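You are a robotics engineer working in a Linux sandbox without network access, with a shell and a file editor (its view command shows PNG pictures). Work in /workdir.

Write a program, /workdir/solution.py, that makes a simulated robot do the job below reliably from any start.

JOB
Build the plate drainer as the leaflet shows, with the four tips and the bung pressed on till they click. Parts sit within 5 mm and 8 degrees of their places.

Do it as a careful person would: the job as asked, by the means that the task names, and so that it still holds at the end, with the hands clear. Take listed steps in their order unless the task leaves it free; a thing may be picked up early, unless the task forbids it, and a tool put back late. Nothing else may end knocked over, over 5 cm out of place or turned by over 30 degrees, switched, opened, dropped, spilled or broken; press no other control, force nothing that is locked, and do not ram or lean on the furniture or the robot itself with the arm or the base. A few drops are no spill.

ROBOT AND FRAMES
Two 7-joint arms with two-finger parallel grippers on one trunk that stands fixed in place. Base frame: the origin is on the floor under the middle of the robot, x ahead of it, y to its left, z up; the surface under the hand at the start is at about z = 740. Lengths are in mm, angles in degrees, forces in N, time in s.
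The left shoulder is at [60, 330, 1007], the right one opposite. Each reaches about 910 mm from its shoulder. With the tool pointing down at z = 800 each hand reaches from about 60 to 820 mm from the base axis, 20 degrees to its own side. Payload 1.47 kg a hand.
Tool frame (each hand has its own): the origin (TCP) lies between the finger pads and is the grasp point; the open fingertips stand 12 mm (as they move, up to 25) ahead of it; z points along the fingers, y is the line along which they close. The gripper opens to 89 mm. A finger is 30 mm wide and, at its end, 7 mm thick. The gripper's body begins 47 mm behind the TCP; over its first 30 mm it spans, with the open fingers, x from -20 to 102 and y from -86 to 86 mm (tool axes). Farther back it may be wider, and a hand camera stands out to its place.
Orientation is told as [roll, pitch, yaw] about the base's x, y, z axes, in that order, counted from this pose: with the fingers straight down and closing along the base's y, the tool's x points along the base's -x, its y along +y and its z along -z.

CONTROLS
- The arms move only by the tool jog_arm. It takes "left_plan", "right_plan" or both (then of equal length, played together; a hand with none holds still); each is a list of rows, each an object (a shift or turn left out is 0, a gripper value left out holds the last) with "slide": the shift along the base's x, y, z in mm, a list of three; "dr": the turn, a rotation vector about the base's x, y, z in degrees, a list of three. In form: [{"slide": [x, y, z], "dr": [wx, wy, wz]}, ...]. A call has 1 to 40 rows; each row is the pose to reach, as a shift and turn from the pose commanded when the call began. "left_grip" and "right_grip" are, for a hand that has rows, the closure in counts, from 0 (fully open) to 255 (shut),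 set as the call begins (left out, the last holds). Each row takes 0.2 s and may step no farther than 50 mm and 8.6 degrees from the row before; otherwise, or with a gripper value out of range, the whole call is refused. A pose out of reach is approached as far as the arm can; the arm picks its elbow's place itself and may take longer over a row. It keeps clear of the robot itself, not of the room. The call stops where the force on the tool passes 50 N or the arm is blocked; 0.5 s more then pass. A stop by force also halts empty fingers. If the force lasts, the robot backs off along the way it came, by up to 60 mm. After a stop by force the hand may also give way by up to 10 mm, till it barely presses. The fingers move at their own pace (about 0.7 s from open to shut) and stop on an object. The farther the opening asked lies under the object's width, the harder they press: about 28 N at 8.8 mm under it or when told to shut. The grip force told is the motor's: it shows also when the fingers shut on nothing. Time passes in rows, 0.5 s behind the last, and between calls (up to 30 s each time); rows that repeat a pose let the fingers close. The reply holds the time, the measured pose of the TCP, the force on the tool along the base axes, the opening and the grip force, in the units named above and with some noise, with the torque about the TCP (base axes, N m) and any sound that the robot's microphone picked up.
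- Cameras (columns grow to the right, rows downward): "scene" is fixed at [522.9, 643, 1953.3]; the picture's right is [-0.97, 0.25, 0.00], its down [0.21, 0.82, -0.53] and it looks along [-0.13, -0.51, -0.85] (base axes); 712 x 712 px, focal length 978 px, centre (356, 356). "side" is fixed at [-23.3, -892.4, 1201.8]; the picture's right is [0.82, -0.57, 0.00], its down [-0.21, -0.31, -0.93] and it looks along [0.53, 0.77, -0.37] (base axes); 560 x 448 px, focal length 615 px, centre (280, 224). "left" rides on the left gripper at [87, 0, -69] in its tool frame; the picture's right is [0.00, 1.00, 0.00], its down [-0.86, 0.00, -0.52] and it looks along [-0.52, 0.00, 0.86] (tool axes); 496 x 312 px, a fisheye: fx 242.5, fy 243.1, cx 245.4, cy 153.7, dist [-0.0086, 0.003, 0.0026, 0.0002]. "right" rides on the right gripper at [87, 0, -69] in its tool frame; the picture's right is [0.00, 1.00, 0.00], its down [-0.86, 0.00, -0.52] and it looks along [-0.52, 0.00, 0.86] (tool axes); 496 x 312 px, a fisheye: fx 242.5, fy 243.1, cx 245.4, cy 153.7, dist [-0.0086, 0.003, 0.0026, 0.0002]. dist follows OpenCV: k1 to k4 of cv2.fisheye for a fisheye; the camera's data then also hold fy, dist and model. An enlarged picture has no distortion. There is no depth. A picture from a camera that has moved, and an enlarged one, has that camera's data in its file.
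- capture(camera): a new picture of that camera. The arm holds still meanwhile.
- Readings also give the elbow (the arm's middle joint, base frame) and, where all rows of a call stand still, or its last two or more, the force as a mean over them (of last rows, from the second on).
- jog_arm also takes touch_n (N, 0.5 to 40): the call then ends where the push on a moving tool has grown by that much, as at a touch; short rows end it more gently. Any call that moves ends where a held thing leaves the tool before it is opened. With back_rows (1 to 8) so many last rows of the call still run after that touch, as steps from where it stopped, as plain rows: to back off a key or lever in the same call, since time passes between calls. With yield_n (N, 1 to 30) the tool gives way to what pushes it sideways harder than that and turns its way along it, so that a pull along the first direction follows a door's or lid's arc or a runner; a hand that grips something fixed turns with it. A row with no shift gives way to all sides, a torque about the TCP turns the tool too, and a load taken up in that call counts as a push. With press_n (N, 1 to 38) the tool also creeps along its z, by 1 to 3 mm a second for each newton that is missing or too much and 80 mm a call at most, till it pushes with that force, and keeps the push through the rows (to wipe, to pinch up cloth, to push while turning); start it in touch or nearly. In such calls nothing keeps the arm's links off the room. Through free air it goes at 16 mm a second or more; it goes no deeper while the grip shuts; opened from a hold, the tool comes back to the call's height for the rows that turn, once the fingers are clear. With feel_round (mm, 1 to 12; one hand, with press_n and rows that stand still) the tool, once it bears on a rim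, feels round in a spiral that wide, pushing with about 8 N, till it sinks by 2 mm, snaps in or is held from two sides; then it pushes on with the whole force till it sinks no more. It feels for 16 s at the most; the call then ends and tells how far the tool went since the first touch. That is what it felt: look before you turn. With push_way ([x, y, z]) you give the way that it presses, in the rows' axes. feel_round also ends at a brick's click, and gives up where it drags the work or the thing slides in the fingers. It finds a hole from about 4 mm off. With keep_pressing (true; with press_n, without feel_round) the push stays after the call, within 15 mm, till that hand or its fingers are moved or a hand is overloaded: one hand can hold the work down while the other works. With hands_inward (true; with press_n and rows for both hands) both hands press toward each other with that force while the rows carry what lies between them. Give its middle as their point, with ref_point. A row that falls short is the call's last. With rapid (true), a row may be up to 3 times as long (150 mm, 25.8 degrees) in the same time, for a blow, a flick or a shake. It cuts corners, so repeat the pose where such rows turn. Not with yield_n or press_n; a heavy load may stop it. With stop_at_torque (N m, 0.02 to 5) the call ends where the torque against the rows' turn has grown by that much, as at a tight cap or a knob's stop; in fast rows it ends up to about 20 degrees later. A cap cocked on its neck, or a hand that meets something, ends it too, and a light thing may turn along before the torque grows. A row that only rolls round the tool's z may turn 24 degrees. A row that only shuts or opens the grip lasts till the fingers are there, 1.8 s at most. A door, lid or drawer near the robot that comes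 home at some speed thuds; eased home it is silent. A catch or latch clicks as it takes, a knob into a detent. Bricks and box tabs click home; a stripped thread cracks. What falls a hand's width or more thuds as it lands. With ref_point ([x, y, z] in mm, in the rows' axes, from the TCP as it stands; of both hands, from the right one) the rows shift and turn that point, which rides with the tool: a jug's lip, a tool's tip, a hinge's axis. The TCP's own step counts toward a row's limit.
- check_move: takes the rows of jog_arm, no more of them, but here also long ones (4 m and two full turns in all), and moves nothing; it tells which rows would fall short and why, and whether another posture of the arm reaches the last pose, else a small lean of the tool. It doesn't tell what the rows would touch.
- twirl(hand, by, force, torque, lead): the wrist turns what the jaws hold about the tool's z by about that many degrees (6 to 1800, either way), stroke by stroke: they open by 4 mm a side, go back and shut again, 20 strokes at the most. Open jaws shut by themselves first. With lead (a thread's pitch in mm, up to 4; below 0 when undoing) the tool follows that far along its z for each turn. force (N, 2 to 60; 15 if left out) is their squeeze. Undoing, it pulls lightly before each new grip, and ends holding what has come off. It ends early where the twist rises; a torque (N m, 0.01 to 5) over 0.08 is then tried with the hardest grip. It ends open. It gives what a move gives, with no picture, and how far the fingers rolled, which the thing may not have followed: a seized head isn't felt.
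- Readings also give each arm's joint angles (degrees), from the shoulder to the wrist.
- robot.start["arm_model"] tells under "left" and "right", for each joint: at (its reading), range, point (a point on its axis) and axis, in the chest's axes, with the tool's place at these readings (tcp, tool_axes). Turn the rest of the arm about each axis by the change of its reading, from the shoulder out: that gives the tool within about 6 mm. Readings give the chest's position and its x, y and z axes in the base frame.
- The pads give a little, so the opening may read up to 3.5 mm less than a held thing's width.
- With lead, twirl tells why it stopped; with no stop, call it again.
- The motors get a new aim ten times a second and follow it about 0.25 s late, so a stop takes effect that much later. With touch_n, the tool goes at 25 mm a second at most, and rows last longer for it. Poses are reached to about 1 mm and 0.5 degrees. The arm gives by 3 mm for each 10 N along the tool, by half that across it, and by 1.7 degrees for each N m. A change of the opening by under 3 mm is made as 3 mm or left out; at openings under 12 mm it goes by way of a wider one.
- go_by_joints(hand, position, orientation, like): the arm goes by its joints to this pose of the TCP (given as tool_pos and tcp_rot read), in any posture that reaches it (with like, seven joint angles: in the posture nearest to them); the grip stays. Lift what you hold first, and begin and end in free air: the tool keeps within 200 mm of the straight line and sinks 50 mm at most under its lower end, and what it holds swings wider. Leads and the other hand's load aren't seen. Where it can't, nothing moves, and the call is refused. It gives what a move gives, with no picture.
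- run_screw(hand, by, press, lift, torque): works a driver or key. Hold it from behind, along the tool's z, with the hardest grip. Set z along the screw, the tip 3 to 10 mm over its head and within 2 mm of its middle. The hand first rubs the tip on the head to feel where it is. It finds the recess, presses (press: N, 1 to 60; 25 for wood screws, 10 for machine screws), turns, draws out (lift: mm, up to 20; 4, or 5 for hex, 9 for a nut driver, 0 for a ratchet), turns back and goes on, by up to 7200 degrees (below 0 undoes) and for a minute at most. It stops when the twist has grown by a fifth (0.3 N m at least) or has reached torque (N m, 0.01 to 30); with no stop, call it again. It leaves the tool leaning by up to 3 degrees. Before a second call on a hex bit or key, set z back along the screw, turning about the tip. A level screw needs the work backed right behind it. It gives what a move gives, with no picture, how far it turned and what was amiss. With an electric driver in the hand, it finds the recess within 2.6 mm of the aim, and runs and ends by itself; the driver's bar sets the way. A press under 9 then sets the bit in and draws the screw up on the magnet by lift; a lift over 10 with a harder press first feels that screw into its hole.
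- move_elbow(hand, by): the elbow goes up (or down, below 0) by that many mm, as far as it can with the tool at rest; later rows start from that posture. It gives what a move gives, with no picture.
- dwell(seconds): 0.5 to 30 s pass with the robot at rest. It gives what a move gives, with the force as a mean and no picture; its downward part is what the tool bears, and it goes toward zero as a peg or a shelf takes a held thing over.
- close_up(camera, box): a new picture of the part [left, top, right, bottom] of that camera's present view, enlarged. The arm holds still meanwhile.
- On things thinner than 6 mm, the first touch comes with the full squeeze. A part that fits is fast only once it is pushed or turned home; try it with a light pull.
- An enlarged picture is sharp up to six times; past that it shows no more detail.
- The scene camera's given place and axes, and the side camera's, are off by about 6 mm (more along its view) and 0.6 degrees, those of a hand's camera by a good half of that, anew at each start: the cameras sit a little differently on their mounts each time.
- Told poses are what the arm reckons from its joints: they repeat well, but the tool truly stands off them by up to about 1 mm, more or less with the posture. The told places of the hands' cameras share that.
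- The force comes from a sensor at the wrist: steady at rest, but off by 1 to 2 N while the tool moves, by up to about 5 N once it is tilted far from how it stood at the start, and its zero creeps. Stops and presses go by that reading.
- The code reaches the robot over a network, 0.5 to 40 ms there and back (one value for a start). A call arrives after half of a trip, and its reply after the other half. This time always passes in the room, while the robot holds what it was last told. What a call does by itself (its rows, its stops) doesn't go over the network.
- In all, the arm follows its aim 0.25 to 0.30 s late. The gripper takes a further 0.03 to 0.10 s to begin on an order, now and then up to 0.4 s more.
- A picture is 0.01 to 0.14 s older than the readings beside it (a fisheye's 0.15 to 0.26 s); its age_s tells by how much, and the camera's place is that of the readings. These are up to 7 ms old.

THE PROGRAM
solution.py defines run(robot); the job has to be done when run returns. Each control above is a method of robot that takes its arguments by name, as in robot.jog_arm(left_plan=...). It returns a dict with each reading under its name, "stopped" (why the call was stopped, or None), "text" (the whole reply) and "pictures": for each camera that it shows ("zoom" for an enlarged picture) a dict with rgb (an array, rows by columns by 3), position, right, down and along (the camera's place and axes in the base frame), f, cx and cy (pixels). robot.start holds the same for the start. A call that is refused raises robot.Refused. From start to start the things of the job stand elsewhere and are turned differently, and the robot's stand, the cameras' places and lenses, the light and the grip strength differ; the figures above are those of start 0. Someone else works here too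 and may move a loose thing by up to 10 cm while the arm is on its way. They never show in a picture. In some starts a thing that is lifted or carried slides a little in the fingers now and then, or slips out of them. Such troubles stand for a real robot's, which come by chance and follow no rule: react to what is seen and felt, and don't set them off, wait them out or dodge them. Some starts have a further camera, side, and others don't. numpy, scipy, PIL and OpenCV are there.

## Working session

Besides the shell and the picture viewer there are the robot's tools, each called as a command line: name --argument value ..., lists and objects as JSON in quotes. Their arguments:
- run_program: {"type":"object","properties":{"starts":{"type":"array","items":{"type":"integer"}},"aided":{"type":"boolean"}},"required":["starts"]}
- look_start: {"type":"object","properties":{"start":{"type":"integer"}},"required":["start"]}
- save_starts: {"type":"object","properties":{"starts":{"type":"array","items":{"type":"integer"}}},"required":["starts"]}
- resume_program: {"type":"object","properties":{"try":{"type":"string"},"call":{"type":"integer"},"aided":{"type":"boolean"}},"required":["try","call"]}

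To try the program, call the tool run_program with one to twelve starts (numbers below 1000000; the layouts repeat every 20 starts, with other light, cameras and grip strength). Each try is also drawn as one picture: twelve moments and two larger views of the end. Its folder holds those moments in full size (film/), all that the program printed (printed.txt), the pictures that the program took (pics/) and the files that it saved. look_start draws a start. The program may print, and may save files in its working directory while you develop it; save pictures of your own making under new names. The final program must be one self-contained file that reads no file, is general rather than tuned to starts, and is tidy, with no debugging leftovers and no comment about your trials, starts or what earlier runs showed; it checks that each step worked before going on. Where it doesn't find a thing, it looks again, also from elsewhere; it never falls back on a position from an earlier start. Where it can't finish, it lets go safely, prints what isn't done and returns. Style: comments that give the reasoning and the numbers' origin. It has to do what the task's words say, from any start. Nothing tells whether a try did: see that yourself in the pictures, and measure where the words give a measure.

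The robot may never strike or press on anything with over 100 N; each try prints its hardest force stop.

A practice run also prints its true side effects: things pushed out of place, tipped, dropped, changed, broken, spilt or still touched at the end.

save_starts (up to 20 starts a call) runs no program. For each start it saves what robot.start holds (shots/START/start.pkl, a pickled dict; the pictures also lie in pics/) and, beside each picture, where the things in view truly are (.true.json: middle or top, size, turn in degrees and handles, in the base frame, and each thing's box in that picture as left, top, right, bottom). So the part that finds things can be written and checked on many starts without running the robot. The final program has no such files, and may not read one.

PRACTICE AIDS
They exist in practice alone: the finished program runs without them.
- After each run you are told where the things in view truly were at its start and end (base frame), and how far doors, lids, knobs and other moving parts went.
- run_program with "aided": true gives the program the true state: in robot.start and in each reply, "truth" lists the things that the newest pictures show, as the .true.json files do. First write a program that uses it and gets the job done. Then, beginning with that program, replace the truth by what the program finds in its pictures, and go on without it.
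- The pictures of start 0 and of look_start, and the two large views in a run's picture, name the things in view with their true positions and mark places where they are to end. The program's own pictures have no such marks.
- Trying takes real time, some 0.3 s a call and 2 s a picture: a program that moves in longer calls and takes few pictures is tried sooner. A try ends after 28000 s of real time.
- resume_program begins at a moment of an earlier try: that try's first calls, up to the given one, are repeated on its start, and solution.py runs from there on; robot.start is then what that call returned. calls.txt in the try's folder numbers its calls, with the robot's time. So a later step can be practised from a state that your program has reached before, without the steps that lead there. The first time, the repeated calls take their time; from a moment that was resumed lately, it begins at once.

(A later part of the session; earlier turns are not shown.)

```bash
cd /workdir && cat src/p1_geom.py src/p1b_kit.py
```

```text
"""Builds the plate drainer in the order of its leaflet.

Lengths are in mm, angles in degrees, forces in N. A pose is a 4 x 4 matrix, in the
robot's base frame unless said otherwise.
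"""
import collections
import contextlib
import functools
import itertools
import re
from dataclasses import dataclass, replace

import cv2
import numpy as np
from numpy.linalg import inv, norm
from scipy.ndimage import maximum_filter, maximum_filter1d
from scipy.optimize import least_squares
from scipy.spatial.transform import Rotation

TABLE = 740.0


class Trouble(Exception):
    """A step did not go as it should; it may be tried again."""


class Hopeless(Exception):
    """Trying again would not help."""


# ---------------------------------------------------------------- poses

DOWN = np.diag([1.0, -1.0, -1.0, 1.0])  # fingers down, camera on the +x side


def pose(at=(0, 0, 0), turn=(0, 0, 0)):
    """The pose with this place and rotation vector."""
    T = np.eye(4)
    T[:3, :3] = cv2.Rodrigues(np.radians(np.array(turn, float)))[0]
    T[:3, 3] = at
    return T


def flat(x, y, z, yaw=0.0):
    return pose((x, y, z), (0, 0, yaw))


def frame(at, y, z):
    """The pose with this place and these y and z axes."""
    T = pose(at)
    T[:3, :3] = np.c_[np.cross(y, z), y, z]
    return T


def raised(T, by):
    return flat(0, 0, by) @ T


def unit(vectors):
    return vectors / (norm(vectors, axis=-1, keepdims=True) + 1e-9)


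def twist(T):
    """The inverse of pose(): place and rotation vector as six numbers."""
    return np.r_[T[:3, 3], Rotation.from_matrix(T[:3, :3]).as_rotvec(degrees=True)]


def apply(T, points):
    """Points carried by a pose, or by each of many poses."""
    return np.asarray(points, float) @ np.swapaxes(T[..., :3, :3], -1, -2) + (T[..., None, :3, 3] if T.ndim > 2 else T[:3, 3])


def ramp(value, low, high):
    return np.clip((value - low) / (high - low), 0, 1)


def wrap(angle):
    return (angle + 180) % 360 - 180


def yaw_of(T):
    """The turn about the vertical that is left when the tilt is taken out."""
    return np.degrees(np.arctan2(T[..., 1, 0] - T[..., 0, 1], T[..., 0, 0] + T[..., 1, 1]))


def tilt_of(T):
    return np.degrees(np.arccos(np.clip(T[..., 2, 2], -1, 1)))


def tool_pose(at, heading=0.0, lean=0.0):
    """Fingers down with the camera toward `heading`, then the fingertips swung that way by `lean`."""
    return flat(*at, heading) @ DOWN @ pose(turn=(0, lean, 0))


# ---------------------------------------------------------------- shapes

class Shape:
    """Outline points to match in pictures, and solids that hide things and stand in the way.

    A row of `edges` is a point, its tangent and a radius: the outline of a round rod lies
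    that far beside its axis. A row of `solids` is a middle, three half sizes and the number of
    axes in which it is round: 0 for a box, 2 for an upright cylinder, 3 for a ball.
    """

    def __init__(self, spacing=4.0, opaque=True):
        self.spacing, self.opaque = spacing, opaque
        self.edges, self.solids = np.zeros((0, 7)), np.zeros((0, 7))

    def curve(self, points, tangents, radius=0.0):
        for side in (radius, -radius) if radius else (0.0,):
            rows = np.c_[points, np.broadcast_to(tangents, points.shape), np.full(len(points), side)]
            self.edges = np.vstack([self.edges, rows])

    def line(self, a, b, radius=0.0):
        a, along = np.array(a, float), np.subtract(b, a)
        n = max(2, round(norm(along) / self.spacing))
        self.curve(a + (np.arange(n)[:, None] + 0.5) / n * along, along / norm(along), radius)

    def ring(self, x, y, z, radius):
        n = max(12, round(2 * np.pi * radius / min(self.spacing, 2.5)))
        a = (np.arange(n) + 0.5) * 2 * np.pi / n
        self.curve(np.c_[x + radius * np.cos(a), y + radius * np.sin(a), z + 0 * a], np.c_[-np.sin(a), np.cos(a), 0 * a])

    def rect(self, x, y, z, half_x, half_y):
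        for s in (1, -1):
            self.line((x - half_x, y + s * half_y, z), (x + half_x, y + s * half_y, z))
            self.line((x + s * half_x, y - half_y, z), (x + s * half_x, y + half_y, z))

    def solid(self, x, y, half_x, half_y, z0, z1, round_in=0):
        self.solids = np.vstack([self.solids, (x, y, (z0 + z1) / 2, half_x, half_y, (z1 - z0) / 2, round_in)])

    def corners(self, x, y, half_x, half_y, z0, z1):
        for u, v in itertools.product((x - half_x, x + half_x), (y - half_y, y + half_y)):
            self.line((u, v, z0), (u, v, z1))

    def block(self, x, y, half_x, half_y, z0, z1):
        self.rect(x, y, z0, half_x, half_y)
        self.rect(x, y, z1, half_x, half_y)
        self.corners(x, y, half_x, half_y, z0, z1)
        self.solid(x, y, half_x, half_y, z0, z1)

    def walls(self, x, y, half_x, half_y, z0, z1, thickness):
        self.rect(x, y, z1, half_x, half_y)
        self.rect(x, y, z1, half_x - thickness, half_y - thickness)
        for s in (1, -1):
            self.solid(x + s * (half_x - thickness / 2), y, thickness / 2, half_y, z0, z1)
            self.solid(x, y + s * (half_y - thickness / 2), half_x, thickness / 2, z0, z1)

    def rod(self, x, y, radius, z0, z1):
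        self.line((x, y, z0), (x, y, z1), radius)
        self.solid(x, y, radius, radius, z0, z1, 2)

    def outline(self, eye):
        """The outline points as seen from `eye`, in the shape's own frame."""
        return self.edges[:, :3] + self.edges[:, 6:] * unit(np.cross(self.edges[:, 3:6], eye - self.edges[:, :3]))

    def underside(self, T):
        """The outline points of the shape at `T`, those of round rods at their lowest."""
        slope = self.edges[:, 3:6] @ T[2, :3]
        return apply(T, self.edges[:, :3]) - np.outer(abs(self.edges[:, 6]) * np.sqrt(abs(1 - slope ** 2)), (0, 0, 1))

    def boxes(self):
        """The eight corners of each solid's bounding box."""
        return self.solids[:, None, :3] + self.solids[:, None, 3:6] * list(itertools.product((-1, 1), repeat=3))

    def bounds(self):
        return np.array([self.boxes.min((0, 1)), self.boxes.max((0, 1))])

    @property
    def middle(self):
        return self.bounds.mean(0)

    @property
    def reach(self):
        """How far it extends from each of the three axes through its middle."""
        half = self.bounds[1] - self.middle
        return np.sqrt(half @ half - half ** 2)

    def hides(self, points, eye, grow=-0.15):
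        """Which points lie behind a solid; shrunk a little, a solid does not hide its own edges."""
        half, is_round = self.solids[:, 3:6] + grow, np.arange(3) < self.solids[:, 6:]
        start, ray = points[:, None] - self.solids[:, :3], (eye - points)[:, None] + 1e-9
        a, b = (-half - start) / ray, (half - start) / ray
        enter, leave = np.minimum(a, b).max(2), np.maximum(a, b).min(2)
        start, ray = start * is_round, ray * is_round
        square = (ray ** 2).sum(2) + 1e-9  # for a box the chord comes out endless
        nearest = -(start * ray).sum(2) / square
        chord = np.sqrt(np.maximum(nearest ** 2 + (half[:, 0] ** 2 - (start ** 2).sum(2)) / square, 0))
        return (np.maximum(np.maximum(enter, nearest - chord), 0) < np.minimum(np.minimum(leave, nearest + chord), 1)).any(1)

    def distance(self, points):
        """The least distance from any of the points to any solid."""
        offset, is_round = points[:, None] - self.solids[:, :3], np.arange(3) < self.solids[:, 6:]
        straight = norm(np.maximum(abs(offset) - self.solids[:, 3:6], 0) * ~is_round, axis=2)
        return np.hypot(straight, np.maximum(norm(offset * is_round, axis=2) - self.solids[:, 3], 0)).min()

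    def skin(self, step=8.0, which=slice(None)):
        """Points on the faces of the solids' bounding boxes."""
        faces = []
        for solid in np.atleast_2d(self.solids[which]):
            axes = [np.linspace(-1, 1, int(np.ceil(2 * half / step)) + 1) for half in solid[3:6]]
            grid = np.stack(np.meshgrid(*axes), -1).reshape(-1, 3)
            faces.append(solid[:3] + grid[abs(grid).max(1) == 1] * solid[3:6])
        return np.vstack(faces)

    def shell(self, grow, count):
        """So many points on the whole shape's bounding box, grown by that much."""
        box = Shape()
        box.solids = np.r_[self.middle, np.maximum(self.bounds[1] - self.middle + grow, 0.1), 0][None]
        return np.random.default_rng(0).choice(box.skin(2.0), count)


# The kit's sizes were measured in enlarged pictures from several sides. A part's origin is the
# middle of its underside. The base's x runs toward its pocket, its y toward its sockets. Nearly
# all edges have a 1 mm chamfer, so outlines are drawn that much under the true tops.
FLOOR = 7.0
STAND_FLOOR = 4.0
SOCKETS = [(x, 68.0) for x in (-132.3, -68.3, -4.3, 59.7)]
DRAIN = (124.3, 68.0)
POCKET = (116.4, -36.2)
RAIL_SEATS = [(-38.0, 2.0), (-38.0, -82.0)]
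RAIL_HOLES = [30.0 * (k - 2.5) for k in range(6)]


def base_shape():
    s = Shape()
    s.walls(0, 0, 160, 106, 0, 16.3, 4.5)
    s.solid(0, 0, 160, 106, 0, FLOOR - 1)
    for (x, y), inner, outer, top in [(at, 5.7, 9.55, 28) for at in SOCKETS] + [(DRAIN, 7.4, 12.9, 17.2)]:
        s.rod(x, y, outer, FLOOR, top)
        s.ring(x, y, top, inner)
        s.ring(x, y, top, outer)
    for (x, y), end in itertools.product(RAIL_SEATS, (-98, 98)):
        s.rod(x + end, y, 3.9, FLOOR, 22)
        s.ring(x + end, y, 22.7, 3.2)
    s.walls(*POCKET, 31.7, 51.7, 0, 18.5, 2.4)
    return s


def rail_shape():
    s = Shape()
    s.block(0, 0, 110.2, 11, 0, 21.3)
    for (x, radius), z in itertools.product([(x, 3.0) for x in RAIL_HOLES] + [(-98, 4.5), (98, 4.5)], (0, 21.3)):
        s.ring(x, 0, z, radius)
    return s


def hoop_shape():
    s = Shape(3.0)
    a = (np.arange(40) + 0.5) * np.pi / 40
    arc = np.c_[42 * np.cos(a), 0 * a, 62.6 + 42 * np.sin(a)]
    s.curve(arc, np.c_[-np.sin(a), 0 * a, np.cos(a)], 2.4)
    for x, _, z in arc:
        s.solid(x, 0, 2.4, 2.4, z - 2.4, z + 2.4, 3)
    for x in (-42, 42):
        s.rod(x, 0, 2.4, 0, 62.6)
        s.ring(x, 0, 0.3, 2.4)
    return s


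def bung_shape():
    s = Shape(1.5)
    s.rod(0, 0, 7.6, 1, 9.5)
    s.rod(0, 0, 12, 9.5, 21)
    for z, radius in ((1, 7.6), (9.5, 12), (21, 12)):
        s.ring(0, 0, z, radius)
    return s


def prong_shape():
    s = Shape(2.5)
    s.rod(0, 0, 5, 0.8, 103.3)
    s.rod(0, 0, 3.45, 103.3, 113)
    for z, radius in ((0.8, 5), (103.3, 5), (113, 3.45)):
        s.ring(0, 0, z, radius)
    return s


def tip_shape():
    s = Shape(1.5)
    s.rod(0, 0, 8.2, 0.8, 15.3)
    s.solid(0, 0, 4.2, 4.2, 15.3, 18.5, 2)
    for z, radius in ((0.8, 3.5), (0.8, 8.2), (15.3, 8.2), (18.5, 4.2)):
        s.ring(0, 0, z, radius)
    return s


def holder_shape():
    s = Shape()
    s.walls(0, 0, 47.9, 27.9, 0, 87.3, 2.7)
    s.solid(0, 0, 47.9, 27.9, 0, 3)
    s.rect(0, 0, 0, 47.9, 27.9)
    s.corners(0, 0, 47.9, 27.9, 0, 87.3)
    return s


def divider_shape():
    s = Shape(2.0)
    s.block(0, 0, 24, 1.95, 0, 101.4)
    return s


def stand_shape(half_x, half_y, top, part=None, slots=()):
    """A wooden stand; with `part`, the outlines of those that it holds are added."""
    s = Shape()
    s.block(0, 0, half_x, half_y, 0, top)
    for x, y in slots if part else ():
        s.edges = np.vstack([s.edges, part.edges[::2] + (x, y, STAND_FLOOR, 0, 0, 0, 0)])
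    return s


def leaflet_shape():
    """An A3 card that leans back by 30 degrees from its lower edge, with its prop behind it."""
    s = Shape(8.0, opaque=False)
    s.line((0, -214, 1), (0, 214, 1))
    for y in (-214, 214):
        s.line((0, y, 1), (150, y, 260))
        s.line((1, y, 1), (40, y, 1))
    for x in np.arange(0, 150, 7.5):
        s.solid((x + 180) / 2, 0, (180 - x) / 2, 214, 0, 1.73 * x + 8)
    return s


def fingertip(opening):
    """How far the fingertips stand ahead of the TCP: the linkage swings them back as it opens."""
    return np.interp(opening, (0, 16, 36.8, 58, 72, 88.8), (25.0, 25.7, 25.05, 21.9, 18.4, 12.76))


def gripper_shape(opening):
    """The hand in its tool frame: edges of the fingers that its camera sees, and all its bulk."""
    s = Shape(1.5)
    tip, pad = fingertip(opening), opening / 2 + np.interp(opening, (36.8, 88.8), (0.26, 0.53))
    for side in (1, -1):
        s.line((-10, side * pad, tip - 0.65), (10, side * pad, tip - 0.65))
        s.line((-15.45, side * pad, tip - 30), (-15.45, side * pad, tip - 6))
        s.line((15.45, side * (pad + 7.03), tip - 12), (15.45, side * (pad + 7.03), tip - 5))
        s.line((14.35, side * (pad + 2.6), tip - 0.68), (14.35, side * (pad + 6.2), tip - 0.68))
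        s.line((7.26, side * (pad + 14.1), tip - 26), (7.26, side * (pad + 14.1), tip - 12.5))
        s.solid(0, side * (pad + 3.5), 15.5, 3.5, tip - 36, tip)
        s.solid(0, side * (pad + 7), 8, 7.2, tip - 50, tip - 11)
        s.solid(0, side * (pad + 12), 18, 12, tip - 50, tip - 33)
        s.solid(0, side * (pad + 21), 18, 21, -75, tip - 45)
    s.solid(0, 0, 24, 50, -90, -47)
    s.solid(0, 0, 40, 50, -200, -90)
    s.solid(-48, 0, 18, 22, -135, -78)
    return s


@functools.cache
def hand_shape(opening):
    """The gripper with the camera and its strut."""
    s = gripper_shape(opening)
    s.solid(93, 0, 21, 18, -105, -52)
    s.solid(58, 0, 18, 10, -150, -95)
    return s


@functools.cache
def hand_bulk(opening):
    """Points on the hand's surface, finer on the fingers, and on the ring within which the wrist may lie."""
    s, wrist = hand_shape(opening), Shape()
    for z, radius in ((-189, 76), (-206, 117), (-247, 134), (-288, 117)):
        wrist.ring(0, 0, z, radius)
    return np.vstack([s.skin(), s.skin(3.0, [0, 1, 4, 5]), wrist.edges[::6, :3]])


# ---------------------------------------------------------------- the kit

@dataclass
class Look:
    """How to search for a thing that stands on the table: by its top edges at `height` (with this
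    share of the score) and its colour. `merit` lies between what it and its best look-alike score."""
    shape: Shape
    height: float
    colour: str
    edge_share: float
    merit: float
    yaws: range = range(1)


@dataclass(eq=False)
class Grasp:
    """The tool's pose in the part's frame, and the way by which it comes and leaves."""
    tool: np.ndarray
    width: float
    opening: float  # before shutting and after letting go
    cost: float = 0.0
    back: tuple = (0, 0, 1)

    def turned(self, turn):
        return replace(self, tool=turn @ self.tool, back=turn[:3, :3] @ self.back)

    def backed(self, by):
        return pose(by * np.array(self.back)) @ self.tool


@dataclass(eq=False)
class Kind:
    name: str
    shape: Shape
    look: Look = None
    colour: str = None
    turns: int = 2  # so many turns about z leave it the same; 24 stands for round
    reversible: bool = False  # the same upside down
    twins: tuple = ()  # turns about its middle that only a close look tells apart
    grasps: tuple = ()  # to put it in with
    pinches: tuple = ()  # (point, closing axis, width): to pick it up with, however it lies
    press: float = 0.0  # the force that makes it click

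    def about_middle(self, turn):
        return pose(self.shape.middle, turn) @ pose(-self.shape.middle)

    def symmetries(self):
        flips = [np.eye(4), self.about_middle((180, 0, 0))][:1 + self.reversible]
        return np.array([flat(0, 0, 0, 360 * k / self.turns) @ flip for k in range(self.turns) for flip in flips])


def grasps(width, slack, height, leans, places=((0, 0),), cost=0.0):
    """Grasps with the fingertips at `height`, at (x, heading) on the part. Leaning adds up to 120 mm of reach."""
    found = []
    for (x, heading), lean in itertools.product(places, leans):
        z = max(height, 2.5 + 15.5 * abs(np.sin(np.radians(lean))))  # a leaning finger's corner hangs lower
        tool = tool_pose((x, 0, z), heading, lean) @ pose((0, 0, -fingertip(width)))
        found.append(Grasp(tool, width, width + slack, cost + (lean / 15) ** 2 + (lean < 0) + abs(x) / 25))
    return found


X, Y, Z = np.eye(3)


def round_pinches(point, along, width):
    return [(point, pose(turn=angle * along)[:3, :3] @ Y, width) for angle in range(0, 180, 15)]


def hoop_pinches():
    """On the legs and the lower part of the bow, which leaves the top to the other hand."""
    found = []
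    for side in (1, -1):
        found += [pinch for z in (16, 32, 48) for pinch in round_pinches((42 * side, 0, z), Z, 4.8)]
        found += round_pinches((40.6 * side, 0, 73.5), unit(np.array([-0.26 * side, 0, 0.97])), 6)
    return found


def holder_pinches():
    outside = [((x, 0, z), Y, 56) for x in (-38, -20, 0, 20, 38) for z in (10, 25, 45, 78)]
    return outside + [((x, y, z), X, 3) for x in (-46.5, 46.5) for y in (-10, 0, 10) for z in (80, 86)]


def standing(name, shape, *look, **more):
    look = Look(shape, *look)
    return Kind(name, shape, look, look.colour, **more)


ANY_SIDE = [(0, 180, 0)] + [tilt * flat(0, 0, 0, way)[:3, 0] for tilt in (55, 90, 140) for way in range(0, 360, 30)]

LEAFLET = standing('leaflet', leaflet_shape(), 1, 'grey', 0.3, 1.15, range(-40, 41, 2))
BASE = standing('base', base_shape(), 16.3, 'grey', 0.7, 1.35, range(0, 360, 3))
RAIL = standing('rail', rail_shape(), 21.3, 'wood', 0.5, 1.35, range(0, 180, 2), reversible=True,
                twins=[(roll, 0, 0) for roll in range(20, 180, 20)], grasps=grasps(22, 12, 13, (0,), [(x, 0) for x in (0, -30, 30)]),
                pinches=[((x, 0, 10.7) + off * (Y + Z - axis), axis, 22)
                         for x in (-95, -70, -45, -20, 20, 45, 70, 95) for axis in (Y, Z) for off in (0, 8, -8)])
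HOOP = Kind('hoop', hoop_shape(), grasps=grasps(4.8, 11, 95, (0,)) + grasps(4.8, 11, 95, (12,), cost=2), pinches=hoop_pinches())
BUNG = standing('bung', bung_shape(), 21, 'dark', 0.3, 1.15, turns=24, twins=ANY_SIDE, press=24,
                grasps=grasps(24, 13, 12, (0, 15, -15)),
                pinches=round_pinches((0, 0, 4), Z, 15.2) + round_pinches((0, 0, 15), Z, 24) + [((0, 0, 10.5), Z, 21.5)])
PRONG = Kind('prong', prong_shape(), colour='wood', turns=24, twins=[(180, 0, 0)], grasps=grasps(10, 13, 80, (0, 12, 24, 34)),
             pinches=[pinch for z in (12, 30, 48, 70, 92) for pinch in round_pinches((0, 0, z), Z, 10)])
TIP = standing('tip', tip_shape(), 15.3, 'teal', 0.1, 0.9, turns=24, twins=ANY_SIDE, press=15,
               grasps=grasps(16.8, 12, 4, (0, 12, 24, 32, -15)) + grasps(16.8, 12, 9, (0, 12, 24), cost=3),
               pinches=round_pinches((0, 0, 3), Z, 16.8) + round_pinches((0, 0, 8), Z, 16.8) + [((0, 0, 9), Z, 18.5)])
HOLDER = standing('holder', holder_shape(), 87.3, 'teal', 0.6, 1.2, range(0, 180, 4), twins=[(0, a, 0) for a in (90, 180, 270)],
                  grasps=grasps(56, 12, 70, (0, 15, 30), [(x, 0) for x in (0, -25, 25)])
                  + grasps(3, 14, 70, (0, 15, 30), [(-46.5, 90), (46.5, 90)], cost=1.0), pinches=holder_pinches())
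DIVIDER = Kind('divider', divider_shape(), colour='grey', reversible=True, grasps=grasps(4, 12, 88, (0, 15, 28)),
               pinches=[((0, 0, z), X, 48) for z in (15, 33, 50, 68, 86)]
               + [((x, 0, z), Y, 4) for x in (-16, 16) for z in (10, 35, 66, 91)])


def stand(part, size, slots, *look):
    """A stand is searched for with its parts in it."""
    look = Look(stand_shape(*size, part.shape, slots), *look, range(0, 180, 3))
    return Kind(part.name + ' stand', stand_shape(*size), look, 'wood'), 1, part, slots


# What stands on the table beside the base: its kind and number, and the parts that it holds with their places.
KIT = [(LEAFLET, 1, None, ()), (RAIL, 2, None, ()), (HOLDER, 1, None, ()),
       stand(HOOP, (56, 100, 27), [(0, 34 * (k - 2.5)) for k in range(6)], 27, 'wood', 0.5, 1.2),
       stand(PRONG, (20, 90, 24.7), [(0, 44 * (k - 1.5)) for k in range(4)], 24.7, 'wood', 0.6, 1.2),
       stand(DIVIDER, (32, 30, 22.4), [(0, -18), (0, 18)], 105, 'grey', 0.75, 1.1),
       (BUNG, 1, None, ()), (TIP, 4, None, ())]
```

```bash
cd /workdir && cat src/p3_hand.py src/p4_scene.py
```

```text
# ---------------------------------------------------------------- the arms

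class Hand:
    """One arm with its gripper and camera. `state` holds the newest readings and is shared by both."""

    def __init__(self, robot, name, state):
        self.robot, self.name, self.state = robot, name, state
        model = robot.start['arm_model'][name]
        self.shoulder = np.add(state['chest position'], model['point'][0])
        self.side = 1 if name == 'left' else -1
        self.roll_sign = -np.sign(np.dot(model['axis'][6], model['tool_axes'][2]))
        picture = robot.start['pictures'].get(name) or robot.capture(camera=name)['pictures'][name]
        camera = pose(picture['position'])
        camera[:3, :3] = Rotation.from_matrix(np.transpose([picture[k] for k in ('right', 'down', 'along')])).as_matrix()
        self.mount, self.lens, self.aim = inv(self.pose) @ camera, picture, self.pose
        self.easy_posture = state[name + '_joint angles']
        self.grey = np.array([168, 174, 190])  # how the base's floor shows, till it has been measured

    @property
    def pose(self):
        T = pose(self.state[self.name + '_tool_pos'])
        T[:3, :3] = Rotation.from_euler('xyz', self.state[self.name + '_tcp_rot'], degrees=True).as_matrix() * (-1, 1, -1)
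        return T

    @property
    def opening(self):
        return self.state[self.name + '_opening']

    @property
    def force(self):
        return np.array(self.state[self.name + '_ft_force'])

    def bearing(self, T):
        return np.degrees(np.arctan2(T[..., 1, 3] - self.shoulder[1], T[..., 0, 3] - self.shoulder[0]))

    def roll(self, T):
        """About what the last joint must turn: it is at mid range with the camera away from the shoulder."""
        return wrap(yaw_of(T @ DOWN) - self.bearing(T))

    def stretch(self, T):
        """Shoulder to wrist. By the arm model the wrist is 247 mm behind the TCP and 76 mm off the tool's axis."""
        own = np.einsum('...ji,...j->...i', T[..., :3, :3], self.shoulder - T[..., :3, 3])
        return np.hypot(norm(own[..., :2], axis=-1) - 76, own[..., 2] + 247)

    def effort(self, T):
        """A cost that grows toward the ends of the arm's reach (139 to 649 mm to the wrist) and of the wrist's turns."""
        stretch, roll, tilt = self.stretch(T), abs(self.roll(T)), tilt_of(T @ DOWN)
        body = T[..., :2, 3] - 120 * T[..., :2, 2]
        apart = norm(body - self.shoulder[:2] * (1, -1), axis=-1)  # the other shoulder is in the way within 200 mm
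        cost = (np.maximum(stretch - 560, 0) / 35) ** 2 + (np.maximum(330 - stretch, 0) / 45) ** 2 \
            + (np.maximum(300 - apart, 0) / 40) ** 2 + (roll / 105) ** 4 + (tilt / 55) ** 4
        return np.where((165 < stretch) & (stretch < 636) & (roll < 150) & (tilt < 95) & (apart > 220), cost, np.inf)

    def within_reach(self, T):
        """The pose, drawn toward the shoulder as far as need be."""
        T = T.copy()
        for _ in range(60):
            if self.stretch(T) > 628:
                T[:2, 3] += 0.015 * (self.shoulder - T[:3, 3])[:2]
        return T

    def call(self, control, **arguments):
        try:
            return getattr(self.robot, control)(**arguments)
        except self.robot.Refused as refusal:
            raise Trouble(f'{control} was refused: {refusal}') from None

    def plan_for(self, rows):
        plan = [{'slide': (T[:3, 3] - self.aim[:3, 3]).tolist(), 'dr': twist(T @ inv(self.aim))[3:].tolist()} for T in rows]
        return {self.name + '_plan': plan}

    def play(self, rows, opening=None, **options):
        """One jog through these tool poses. Returns why it stopped, or None."""
        if opening is not None:
            options[self.name + '_grip'] = int(np.clip(round(255 * (1 - opening / 89.3)), 0, 255))
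        self.state.update(self.call('jog_arm', **self.plan_for(rows), **options))
        # Rows count from the commanded pose, which is not told. Joint friction keeps the tool up to
        # 0.5 mm off it, either way; taking over half of each miss corrects that without hunting.
        miss = twist(inv(rows[-1]) @ self.pose)
        astray = self.state['stopped'] or 'press_n' in options or norm(miss) > 2.5
        self.aim = self.pose if astray else rows[-1] @ pose(miss[:3] / 2, miss[3:] / 2)
        return self.state['stopped']

    def numbers(self, goals):
        """Place, tilt and heading of the present aim and of each goal. Between these the tool moves evenly;
        the headings are counted on so that the wrist turns the way that its range allows."""
        near = self.bearing(self.aim) + self.roll_sign * self.state[self.name + '_joint angles'][6]
        headings = [near + wrap(yaw_of(self.aim @ DOWN) - near)] + [self.bearing(T) + self.roll(T) for T in goals]
        return np.array([np.r_[T[:3, 3], twist(flat(0, 0, 0, -yaw) @ T @ DOWN)[3:], yaw]
                         for T, yaw in zip([self.aim, *goals], headings)])

    @staticmethod
    def pose_of(numbers):
        return flat(*numbers[:3], numbers[6]) @ pose(turn=numbers[3:6]) @ DOWN

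    def rows_along(self, numbers, step, turn=8):
        """Evenly spaced rows along a line through the numbers, from behind the first to the last."""
        steps = np.diff(numbers, axis=0)
        counts = np.r_[0, np.cumsum(np.maximum(norm(steps[:, :3], axis=1) / step, norm(steps[:, 3:], axis=1) / turn) + 1e-6)]
        at = np.linspace(0, counts[-1], int(counts[-1]) + 2)[1:]
        return [self.pose_of(row) for row in np.transpose([np.interp(at, counts, column) for column in numbers.T])]

    def rows(self, goals, step, turn=8):
        """Through the goals in straight lines. The arm lags, so a repeated row keeps each corner."""
        numbers = self.numbers(goals)
        return [T for k, goal in enumerate(goals) for T in self.rows_along(numbers[k:k + 2], step, turn) + [goal]]

    def can_reach(self, goals):
        rows = self.rows(goals, 300, 45)
        return len(rows) > 40 or 'fall short' not in self.call('check_move', **self.plan_for(rows))['text']

    def follow(self, rows, opening=None, **options):
        for k in range(0, len(rows), 21):  # 21 rows turn by less than 180 degrees
            if self.play(rows[k:k + 21], opening, **options):
                return self.state['stopped']
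        return None

    def move(self, *goals, step=45.0, **options):
        return self.follow(self.rows(goals, step), **options)

    def travel(self, *goals, rows=None, **options):
        """A move through free air, which has to arrive."""
        stopped = self.follow(rows) if rows else self.move(*goals, **options)
        if not stopped and norm(self.pose[:3, 3] - goals[-1][:3, 3]) > 4:
            stopped = self.move(goals[-1], **options)
        if stopped or norm(self.pose[:3, 3] - goals[-1][:3, 3]) > 4:
            raise Trouble(f'the {self.name} hand did not arrive ({stopped or "out of reach"})')

    def unwind(self, goal):
        """To a pose high in free air by the joints, which frees an arm whose joints have run into their limits."""
        if not self.move(raised(self.aim, 55)):  # the tool may sink by 50 mm on the way
            angles = Rotation.from_matrix(goal[:3, :3] * (-1, 1, -1)).as_euler('xyz', degrees=True)
            self.state.update(self.call('go_by_joints', hand=self.name, position=goal[:3, 3].tolist(),
                                        orientation=angles.tolist(), like=self.easy_posture))
            self.aim = self.pose
        self.travel(goal)

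    def grip(self, opening):
        self.play([self.aim] * 2, opening)

    def look(self, points=None):
        """A wide picture, or one enlarged (six times at most) to just hold these points."""
        if points is None:
            return View(self, self.call('capture', camera=self.name)['pictures'][self.name])
        wide = View(self, self.lens)
        pixels = np.clip(wide.project(points), 0, wide.size)
        half = np.clip(np.ptp(pixels, axis=0).max() / 2 + 12, wide.size[0] / 12, wide.size[1] / 2)
        middle = np.clip((pixels.min(0) + pixels.max(0)) / 2, half, wide.size - half)
        box = [int(v) for v in (*(middle - half), *(middle + half))]
        return View(self, self.call('close_up', camera=self.name, box=box)['pictures']['zoom'])


# ---------------------------------------------------------------- what is on the table

CRUISE = TABLE + 143  # an empty hand travels above the tallest part, a prong with its tip (130 mm)


class Thing:
    """Something on the table. It goes along with its parent: a stand, the part it sits in, or a hand."""

    def __init__(self, kind, local, parent=None):
        self.kind, self.local, self.parent = kind, local, parent
        self.lost = False  # it is only somewhere near its pose
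        self.fallen = False  # it lies or leans in some way of its own
        self.clicked = False
        self.grasp = None  # while it is held
        self.tries = 0  # to put it in, since it was grasped
        self.origin = self.pose  # where it was last picked up

    @property
    def pose(self):
        return self.local if self.parent is None else self.parent.pose @ self.local

    def put(self, T, parent):
        self.local, self.parent = T if parent is None else inv(parent.pose) @ T, parent

    @property
    def points(self):
        return apply(self.pose, self.kind.shape.edges[:, :3])

    @property
    def middle(self):
        return apply(self.pose, self.kind.shape.middle)


@dataclass(eq=False)
class Seat:
    """Where a part belongs: `locals` on the parts of the seats in `bearers`, `depth` below where it first meets them."""
    kind: Kind
    bearers: list
    locals: list
    depth: float
    part: Thing = None

    @property
    def hosts(self):
        return [seat.part for seat in self.bearers]

    @property
    def pose(self):
        """Upright, even where the host leans: what counts is where the part goes in."""
        entries = [host.pose @ raised(local, self.depth) for host, local in zip(self.hosts, self.locals)]
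        return raised(flat(*np.mean([T[:3, 3] for T in entries], axis=0), yaw_of(entries[0])), -self.depth)

    def take(self, part):
        self.part, part.parent, part.local, part.fallen = part, self.hosts[0], self.locals[0], False

    def holds(self, T):
        """Whether a part at `T` is in this seat: its foot within 3 mm, and leaning by no more than its play allows."""
        off = inv(self.pose) @ T @ self.kind.symmetries
        return ((norm(off[:, :3, 3], axis=1) < 3) & (tilt_of(off) < 5) & (abs(yaw_of(off)) < 8)).any()


def leaflet_steps(base):
    """The seats of the leaflet's steps 2 to 8; the base of step 1 stays where it lies."""
    def in_base(kind, places, z, depth, yaw=0):
        return [Seat(kind, [Seat(BASE, [], [], 0, base)], [flat(x, y, z, yaw)], depth) for x, y in places]

    rails, prongs, holder = in_base(RAIL, RAIL_SEATS, FLOOR, 16), in_base(PRONG, SOCKETS, FLOOR, 22), in_base(HOLDER, [POCKET], FLOOR, 12, 90)
    return [rails,
            [Seat(HOOP, list(rails), [flat(x, -42, 0, 90), flat(x, 42, 0, 90)], 22) for x in RAIL_HOLES],
            in_base(BUNG, [DRAIN], 8.5, 9.5),
            prongs,
            [Seat(TIP, [prong], [flat(0, 0, 104)], 10) for prong in prongs],
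            holder,
            [Seat(DIVIDER, holder, [flat(x, 0, 4.5, 90)], 82.5) for x in (-15, 15)]]


class Scene:
    def __init__(self):
        self.things, self.steps = [], []
        self.clutter = np.zeros(GRID.shape[:2], np.uint8)  # where something else lies
        self.safe = np.zeros(GRID.shape[:2], np.uint8)  # where there surely is table

    def known(self, *but):
        return [thing for thing in self.things if thing not in but and not thing.lost]

    def others(self, *but):
        return [(thing.kind.shape, thing.pose) for thing in self.known(*but)]

    def held_by(self, hand):
        return next((thing for thing in self.things if thing.parent is hand), None)

    def loose(self, kind):
        fitted = [seat.part for seats in self.steps for seat in seats]
        return [thing for thing in self.things if thing.kind is kind and thing not in fitted]

    def open_seats(self):
        return [seat for seat in itertools.chain(*self.steps) if seat.part is None]

    def has_room_for(self, kind, T):
        """False where what was seen at `T` is just another part of the kind, which is known to be there."""
        return all(norm(thing.middle - apply(T, kind.shape.middle)) > 9 for thing in self.known() if thing.kind is kind)

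    def map_table(self, views):
        """The table reaches at least as far as the things that stand on it. What is neither table nor kit is clutter."""
        paint(self.safe, np.vstack([thing.points for thing in self.things]), 1)
        table = overhead(views, Look(None, 0, 'grey', 0, 0), self.others())[..., 3]
        covered = np.zeros_like(self.safe)
        for thing in self.things:
            paint(covered, thing.points, 1)
        foreign = np.uint8(table < 0.35) * (1 - widened(covered, 20))
        regions = cv2.connectedComponents(1 - cv2.morphologyEx(foreign, cv2.MORPH_OPEN, np.ones((2, 2))), connectivity=4)[1]
        self.clutter = np.uint8(regions != read(regions, self.things[0].middle))

    def terrain(self, *but):
        """The height of everything; clutter is taken for 45 mm, more than the caps and rings next door have."""
        heights = np.float32(TABLE + 45 * self.clutter)
        boxes = np.vstack([apply(thing.pose, thing.kind.shape.boxes) for thing in self.known(*but)])
        for box in boxes[np.argsort(boxes[..., 2].max(1))]:
            paint(heights, box, float(box[:, 2].max()))
        return heights

    def risk(self, *but):
        """How bad it would be to drop a part there: by walls and tall things, among hoops, or off the table."""
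        terrain, tangle = self.terrain(*but), np.zeros_like(self.safe)
        for thing in self.known(*but):
            if thing.kind in (HOOP, LEAFLET):
                paint(tangle, thing.points, 1)
        layers = [(4.0, tangle, 20), (2.0, terrain > TABLE + 70, 50), (0.7, terrain > TABLE + 12, 15),
                  (1.5, 1 - self.safe, 35), (2.0, 1 - self.safe, 5)]
        return cv2.blur(sum(weight * widened(np.uint8(layer), by) for weight, layer, by in layers), (9, 9))

    def crowding(self, T, opening, but=None):
        """A cost for each thing within 14 mm of the hand; infinite if one would touch it."""
        points = apply(T, hand_bulk(opening))
        if points[:, 2].min() < TABLE + 0.5:
            return np.inf
        cost = 6.0 * read(self.clutter, points[points[:, 2] < TABLE + 45]).any()
        for thing in self.known(but):
            gap = gap_to(thing.kind.shape, apply(inv(thing.pose), points))
            if gap < 1.5:
                return np.inf
            cost += ((14 - gap) / 6) ** 2
        return cost


def gap_to(shape, points):
    """The distance from the points to a shape, if it is under 14 mm."""
    near = points[((points > shape.bounds[0] - 14) & (points < shape.bounds[1] + 14)).all(1)]
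    return min(shape.distance(near), 14) if len(near) else 14


def lift_needed(terrain, points):
    """By how much a set of points (or each of many sets) must rise to be above the terrain."""
    return (read(terrain, points) - points[..., 2]).max(-1)


def bulk_of(hand, part):
    """Points on a hand and on what it holds, in the tool frame."""
    points = hand_bulk(round(hand.opening))[::7]
    return points if part is None else np.vstack([points, apply(part.local, part.kind.shape.edges[::3, :3])])


def low_way(scene, hand, part, goal):
    """Rows that carry a part to `goal` 15 mm above all that is on the way.

    Of many curves it takes the one that is short, low and clear of bad places, so that a part that
    slips out does not fall far and can be picked up again.
    """
    ends, share = hand.numbers([goal]), np.linspace(0, 1, 41)[:, None]
    numbers = ends[0] + ramp(share, 0.15, 0.85) * (ends[1] - ends[0])
    bends = np.random.default_rng(0).normal(size=(2, 240, 1, 2)) * np.linspace(0, 220, 240)[:, None, None]
    poses = np.tile([hand.pose_of(row) for row in numbers], (240, 1, 1, 1))
    poses[..., :2, 3] = ends[0, :2] + share * (ends[1] - ends[0])[:2] + 3 * share * (1 - share) * ((1 - share) * bends[0] + share * bends[1])
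    poses[..., 2, 3] += 15 + lift_needed(widened(scene.terrain(part), 12), apply(poses, bulk_of(hand, part)))
    poses[..., 2, 3] = maximum_filter1d(poses[..., 2, 3], 5)  # the arm cuts corners
    carried = apply(poses @ part.local, part.kind.shape.boxes[[0, -1]].reshape(-1, 3))
    weight = 1 + (carried[..., 2].min(-1) - TABLE) / 50 + read(scene.risk(part), carried.mean(-2)) + np.minimum(hand.effort(poses), 200) / 4
    best = poses[(weight[:, 1:] * norm(np.diff(poses[..., :3, 3], axis=1), axis=2)).sum(1).argmin()]
    numbers[:, :3] = best[:, :3, 3]
    numbers[:3, 2], numbers[-3:, 2] = np.maximum(numbers[:3, 2], ends[0, 2]), np.maximum(numbers[-3:, 2], ends[1, 2])
    return (hand.rows_along(np.array([ends[0], numbers[0]]), 12) + [hand.pose_of(numbers[0])] + hand.rows_along(numbers, 22)
            + [hand.pose_of(numbers[-1])] + hand.rows_along(np.array([numbers[-1], ends[1]]), 18) + [goal])
```

```bash
cd /workdir && cat src/p5_plan.py
```

```text
# ---------------------------------------------------------------- choosing hand and grasp

@dataclass
class Plan:
    """Who picks which part, and how. With `via`, the part is first brought to that pose: to be
    handed over to `taker` with the grasp `second`, or else to be set down."""
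    cost: float
    hand: Hand = None
    part: Thing = None
    grasp: Grasp = None
    via: np.ndarray = None
    taker: Hand = None
    second: Grasp = None


def cheaper(*plans):
    return min(plans, key=lambda plan: plan.cost)


def cruising(T, points):
    """The pose straight above or below `T` at which these points in it clear everything."""
    return raised(T, CRUISE - apply(T, points)[:, 2].min())


# Fingertips this far past the pinched point, which lies this far beside the fingers' middle.
BITES = [(12, 0), (8, 0), (5, 0), (3, 0)] + [(bite, aside) for bite in (8, 5, 3) for aside in (12, -12)]
# Where the hands may meet, their fingertips' middle: the y axis runs from the right hand to the left.
MEETINGS = np.array([flat(x, y, 950, yaw) @ pose(turn=(0, spin, 0)) for x in (340, 410, 480) for y in (-100, 0, 100)
                     for yaw in (-25, 0, 25) for spin in range(0, 360, 30)])


class Planner:
    def __init__(self, scene, hands):
        self.scene, self.hands = scene, hands
        self.failed = []  # (hand, tool pose) of picks that did not work

    def effort(self, hand, tools):
        """At these poses and on the way down to them."""
        above = tools.copy()
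        above[..., 2, 3] = np.maximum(tools[..., 2, 3], CRUISE + 28)
        cost = np.maximum(hand.effort(tools), hand.effort(above))
        for T in [T for by, T in self.failed if by is hand]:
            cost = cost + 12 * ((norm(tools[..., :3, 3] - T[:3, 3], axis=-1) < 15) & (abs(tools - T)[..., :3, :3].max((-1, -2)) < 0.4))
        return cost

    def crowding(self, part, where, grasp):
        """On the hand's way in. The last 2 mm are left out: the fingertips may end on what bears the part."""
        cost, upright = 0, min(abs(where[2, 2]), where[2, :3] @ grasp.back) > 0.99
        for by in (0,) if upright else (0, 15, 35, 70):
            cost = max(cost, self.scene.crowding(raised(where @ grasp.backed(by), 2), grasp.opening, part))
            if cost == np.inf or gap_to(part.kind.shape, apply(grasp.backed(by), hand_bulk(grasp.opening))) < 1.5:
                return np.inf
        return cost

    def best_turn(self, hand, part, where, grasp):
        """The (cost, turn) that suits the hand best, of the turns that leave a part at `where` the same."""
        turns, best = part.kind.symmetries, (np.inf, None)
        efforts = self.effort(hand, where @ turns @ grasp.tool)
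        for k in np.argsort(efforts):
            if efforts[k] < best[0]:
                cost = efforts[k] + self.crowding(part, where, grasp.turned(turns[k]))
                best = (cost, turns[k]) if cost < best[0] else best
        return best

    def plan(self, seat):
        """Straight to the seat if that can be done, else by way of the other hand, else by way of a better place."""
        parts = self.scene.loose(seat.kind)
        parts = [part for part in parts if part.fallen][:1] or parts

        @functools.cache
        def at_seat(hand, grasp):
            return grasp.cost + self.best_turn(hand, parts[0], seat.pose, grasp)[0]

        best = self.direct(parts, at_seat)
        if best.cost > 20:
            best = cheaper(best, self.by_other_hand(parts[0], at_seat))
        if best.hand is None:
            best = self.by_better_place(parts[0])
        if best.hand is None:
            raise Trouble(f'no hand can get at the {seat.kind.name}')
        return best

    def direct(self, parts, at_seat):
        best = Plan(np.inf)
        for grasp, hand, part in itertools.product(parts[0].kind.grasps, self.hands, parts):
            # A parked hand has to change places first. A part at the end of a row comes out more freely.
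            cost = 0.4 * (abs(hand.pose[1, 3]) > 480) + sum(norm(other.middle - part.middle) < 50 for other in parts)
            if cost + grasp.cost < best.cost and cost + at_seat(hand, grasp) < best.cost:
                more, turn = self.best_turn(hand, part, part.pose, grasp)
                if turn is not None:
                    best = cheaper(best, Plan(cost + at_seat(hand, grasp) + more, hand, part, grasp.turned(turn)))
        return best

    def pinches(self, part, hands):
        """Yields the ways to pick a part up as it lies, about in the order of their cost."""
        up, options = part.pose[2, :3], []
        for point, axis, width in part.kind.pinches:
            slope = axis @ up
            if abs(slope) < 0.65:
                back = unit(up - slope * axis)
                for side, lean, (bite, aside) in itertools.product((1, -1), (0, 15, -15, 30, -28, 45), BITES):
                    tool = frame(point, side * axis, -back) @ pose(turn=(0, lean, 0)) @ pose((aside, 0, bite - fingertip(width)))
                    cost = (slope / 0.2) ** 2 + (lean / 20) ** 2 + abs(aside) / 8 + 8 / bite
                    options.append(Grasp(tool, width, width + 11, cost, back))
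        tools = part.pose @ np.array([grasp.tool for grasp in options])
        fingers = apply(tools, [(x, 0, 25) for x in (-15.5, 15.5)])[..., 2].min(1)
        costs = np.array([self.effort(hand, tools) for hand in hands]) + [grasp.cost for grasp in options]
        costs[:, fingers < TABLE - 4] = np.inf
        for side, k in zip(*np.unravel_index(np.argsort(costs, axis=None)[:min(np.isfinite(costs).sum(), 1500)], costs.shape)):
            grasp = options[k]
            for variant in (grasp, replace(grasp, back=-grasp.tool[:3, 2]), replace(grasp, opening=grasp.width + 6, cost=2 + grasp.cost)):
                crowding = self.crowding(part, part.pose, variant)
                if crowding < np.inf:
                    yield costs[side, k], Plan(costs[side, k] + variant.cost - grasp.cost + crowding, hands[side], part, variant)
                    break

    def meeting(self, plan, taker, second, risk):
        """The plan, ending with a hand-over at the place that suits both arms best."""
        left, right = (plan.grasp, second)[::plan.hand.side]
        across = unit(right.tool[:3, 2] - left.tool[:3, 2])
        up = unit(np.cross(across, np.cross(0.001 * left.tool[:3, 0] - left.tool[:3, 2], across)))  # also if they face each other
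        poses = MEETINGS @ inv(frame((left.tool[:3, 3] + right.tool[:3, 3]) / 2, across, up))
        costs = plan.hand.effort(poses @ plan.grasp.tool) + taker.effort(poses @ second.tool) + read(risk, MEETINGS[:, :3, 3]) / 3
        return replace(plan, cost=plan.cost + costs.min(), via=poses[costs.argmin()], taker=taker, second=second)

    @staticmethod
    def fit_together(first, second):
        """Whether two hands can hold a part, and come and go along their fingers. Their bodies are known less well."""
        points, shape = hand_bulk(second.opening), hand_shape(first.opening)
        for one, two in ((0, 0), (0, 15), (15, 0), (0, 40), (40, 0)):
            placed = apply(inv(first.tool @ pose((0, 0, -one))) @ second.tool @ pose((0, 0, -two)), points)
            if gap_to(shape, placed) < 2 or gap_to(shape, placed[points[:, 2] < -20]) < 8:
                return False
        return True

    def by_other_hand(self, part, at_seat):
        """One hand picks the part up as it lies and holds it out; the other takes it as it has to go in."""
        best, risk = Plan(np.inf), self.scene.risk(part)
        turns = part.kind.symmetries[::3 if part.kind.turns == 24 else 1]
        takers = {giver: taker for giver, taker in (self.hands, self.hands[::-1])
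                  if min(at_seat(taker, grasp) for grasp in part.kind.grasps) < np.inf}
        for least, first in itertools.islice(self.pinches(part, list(takers)), 150 * bool(takers)):
            if least + 8 > best.cost:
                break
            taker = takers[first.hand]
            for grasp, turn in itertools.product(part.kind.grasps, turns):
                plan, second = replace(first, cost=first.cost + at_seat(taker, grasp) + 4), grasp.turned(turn)
                if plan.cost + 2 < best.cost and second.tool[:3, 2] @ first.grasp.tool[:3, 2] < 0.6:
                    plan = self.meeting(plan, taker, second, risk)
                    if plan.cost < best.cost and self.fit_together(first.grasp, second):
                        best = plan
        if best.hand is not None:
            points = [apply(grasp.tool, hand_bulk(grasp.opening)) for grasp in (best.grasp, best.second)]
            best.via = cruising(best.via, np.vstack([*points, part.kind.shape.edges[:, :3]]))
        return best

    def by_better_place(self, part):
        best, spots = Plan(np.inf), self.free_spots(part)
        for least, plan in itertools.islice(self.pinches(part, self.hands), 100):
            if least + 8 > best.cost:
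                break
            cost, where = self.resting_place(plan.hand, part, plan.grasp, spots)
            best = cheaper(best, replace(plan, cost=plan.cost + cost, via=where))
        return best

    def free_spots(self, part):
        """The terrain, and the places on it (with their costs) that have most room and that both hands reach well."""
        terrain = self.scene.terrain(part)
        room = CELL * cv2.distanceTransform(np.uint8(terrain <= TABLE) * self.scene.safe, cv2.DIST_L2, 5)[::8, ::8]
        places, room = GRID[::8, ::8][room > 12], room[room > 12]
        tools = np.array([[tool_pose((*place, TABLE + 30), heading) for heading in (-60, 0, 60)] for place in places])
        costs = 250 / room + read(self.scene.risk(part), places) + sum(np.minimum(hand.effort(tools).min(1), 8) for hand in self.hands)
        best = np.argsort(costs)[:16]
        return widened(terrain, 8), places[best], costs[best] - costs.min()

    def resting_place(self, hand, part, grasp, spots):
        """The (cost, pose) at which to let go of a part so that it stands up, or at least lies on its side."""
        terrain, places, costs = spots
        shape = part.kind.shape
        poses = np.array([tool_pose((0, 0, 0), heading, lean) for heading in range(0, 360, 30)
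                          for lean in (-28, -15, 0, 15, 30, 45, 55)]) @ inv(grasp.tool)
        own, points = shape.boxes.reshape(-1, 3), apply(grasp.tool, hand_bulk(grasp.opening)[::5])
        drop = np.maximum(apply(poses, own)[..., 2].min(1) - apply(poses, points)[..., 2].min(1), 0)
        poses[:, :2, 3] -= apply(poses, [shape.middle])[:, 0, :2]
        poses[:, 2, 3] += drop - apply(poses, own)[..., 2].min(1)
        poses = np.array([flat(*place, TABLE) @ poses for place in places])
        tilt = tilt_of(poses)
        outcome = np.interp(tilt, (0, 15, 40, 90, 110, 135), (0, 1, 8, 6, 7, 20)) if part.kind.look else abs(tilt - 90) / 10
        costs = costs[:, None] + self.effort(hand, poses @ grasp.tool) + outcome + drop / 3
        costs[lift_needed(terrain, apply(poses, np.vstack([points, shape.edges[::3, :3]]))) > 2] = np.inf
        return costs.min(), poses.reshape(-1, 4, 4)[costs.argmin()]

    def side_view(self, hand, part):
        """The tool pose from which a free hand sees most squarely what the other one holds, or None."""
        holder = part.parent
        tools = np.array([tool_pose((0, 0, 0), heading, lean) for heading in range(0, 360, 15) for lean in (-28, -14, 0)] * 2)
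        cameras, distances = tools @ hand.mount, np.repeat([310, 380], len(tools) // 2)
        tools[:, :3, 3] = part.middle - distances[:, None] * cameras[:, :3, 2] - cameras[:, :3, 3]
        tools[:, 2, 3] = np.maximum(tools[:, 2, 3], CRUISE + 28)
        toward_own_side = (tools[:, 1, 3] - holder.pose[1, 3]) * hand.side
        costs = hand.effort(tools) / 2 - 12 * abs(cameras[:, :3, 2] @ holder.pose[:3, 1]) + distances / 40 - toward_own_side / 40
        for T in tools[np.argsort(costs)[:np.isfinite(costs).sum()]]:
            points = apply(inv(holder.pose) @ T, hand_bulk(89))
            if self.scene.crowding(T, 89) < 2.5 and hand_shape(round(holder.opening)).distance(points[::5]) > 25:
                return T
        return None

    def viewpoint(self, hand, target, azimuth):
        """The (cost, tool pose) for a look at the target from above and from that side."""
        tools = np.array([cruising(tool_pose((0, 0, 0), heading, lean), [(-16, 0, 26)])
                          for heading in range(0, 360, 20) for lean in (0, 15, 30)])
        tools, radii = np.tile(tools, (4, 1, 1)), np.repeat([150, 110, 70, 20], len(tools))
        eyes = target[:2] + radii[:, None] * flat(0, 0, 0, azimuth)[:2, 0]
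        tools[:, :2, 3] = eyes - (tools @ hand.mount)[:, :2, 3]
        cameras = tools @ hand.mount
        aside = np.degrees(np.arccos((unit(target - cameras[:, :3, 3]) * cameras[:, :3, 2]).sum(1)))
        costs = hand.effort(tools) / 2 + (aside / 18) ** 2 + (150 - radii) / 25
        return next(((costs[k], tools[k]) for k in np.argsort(costs)
                     if costs[k] < 15 and self.scene.crowding(tools[k], 89) < 2.5), (15, None))
```

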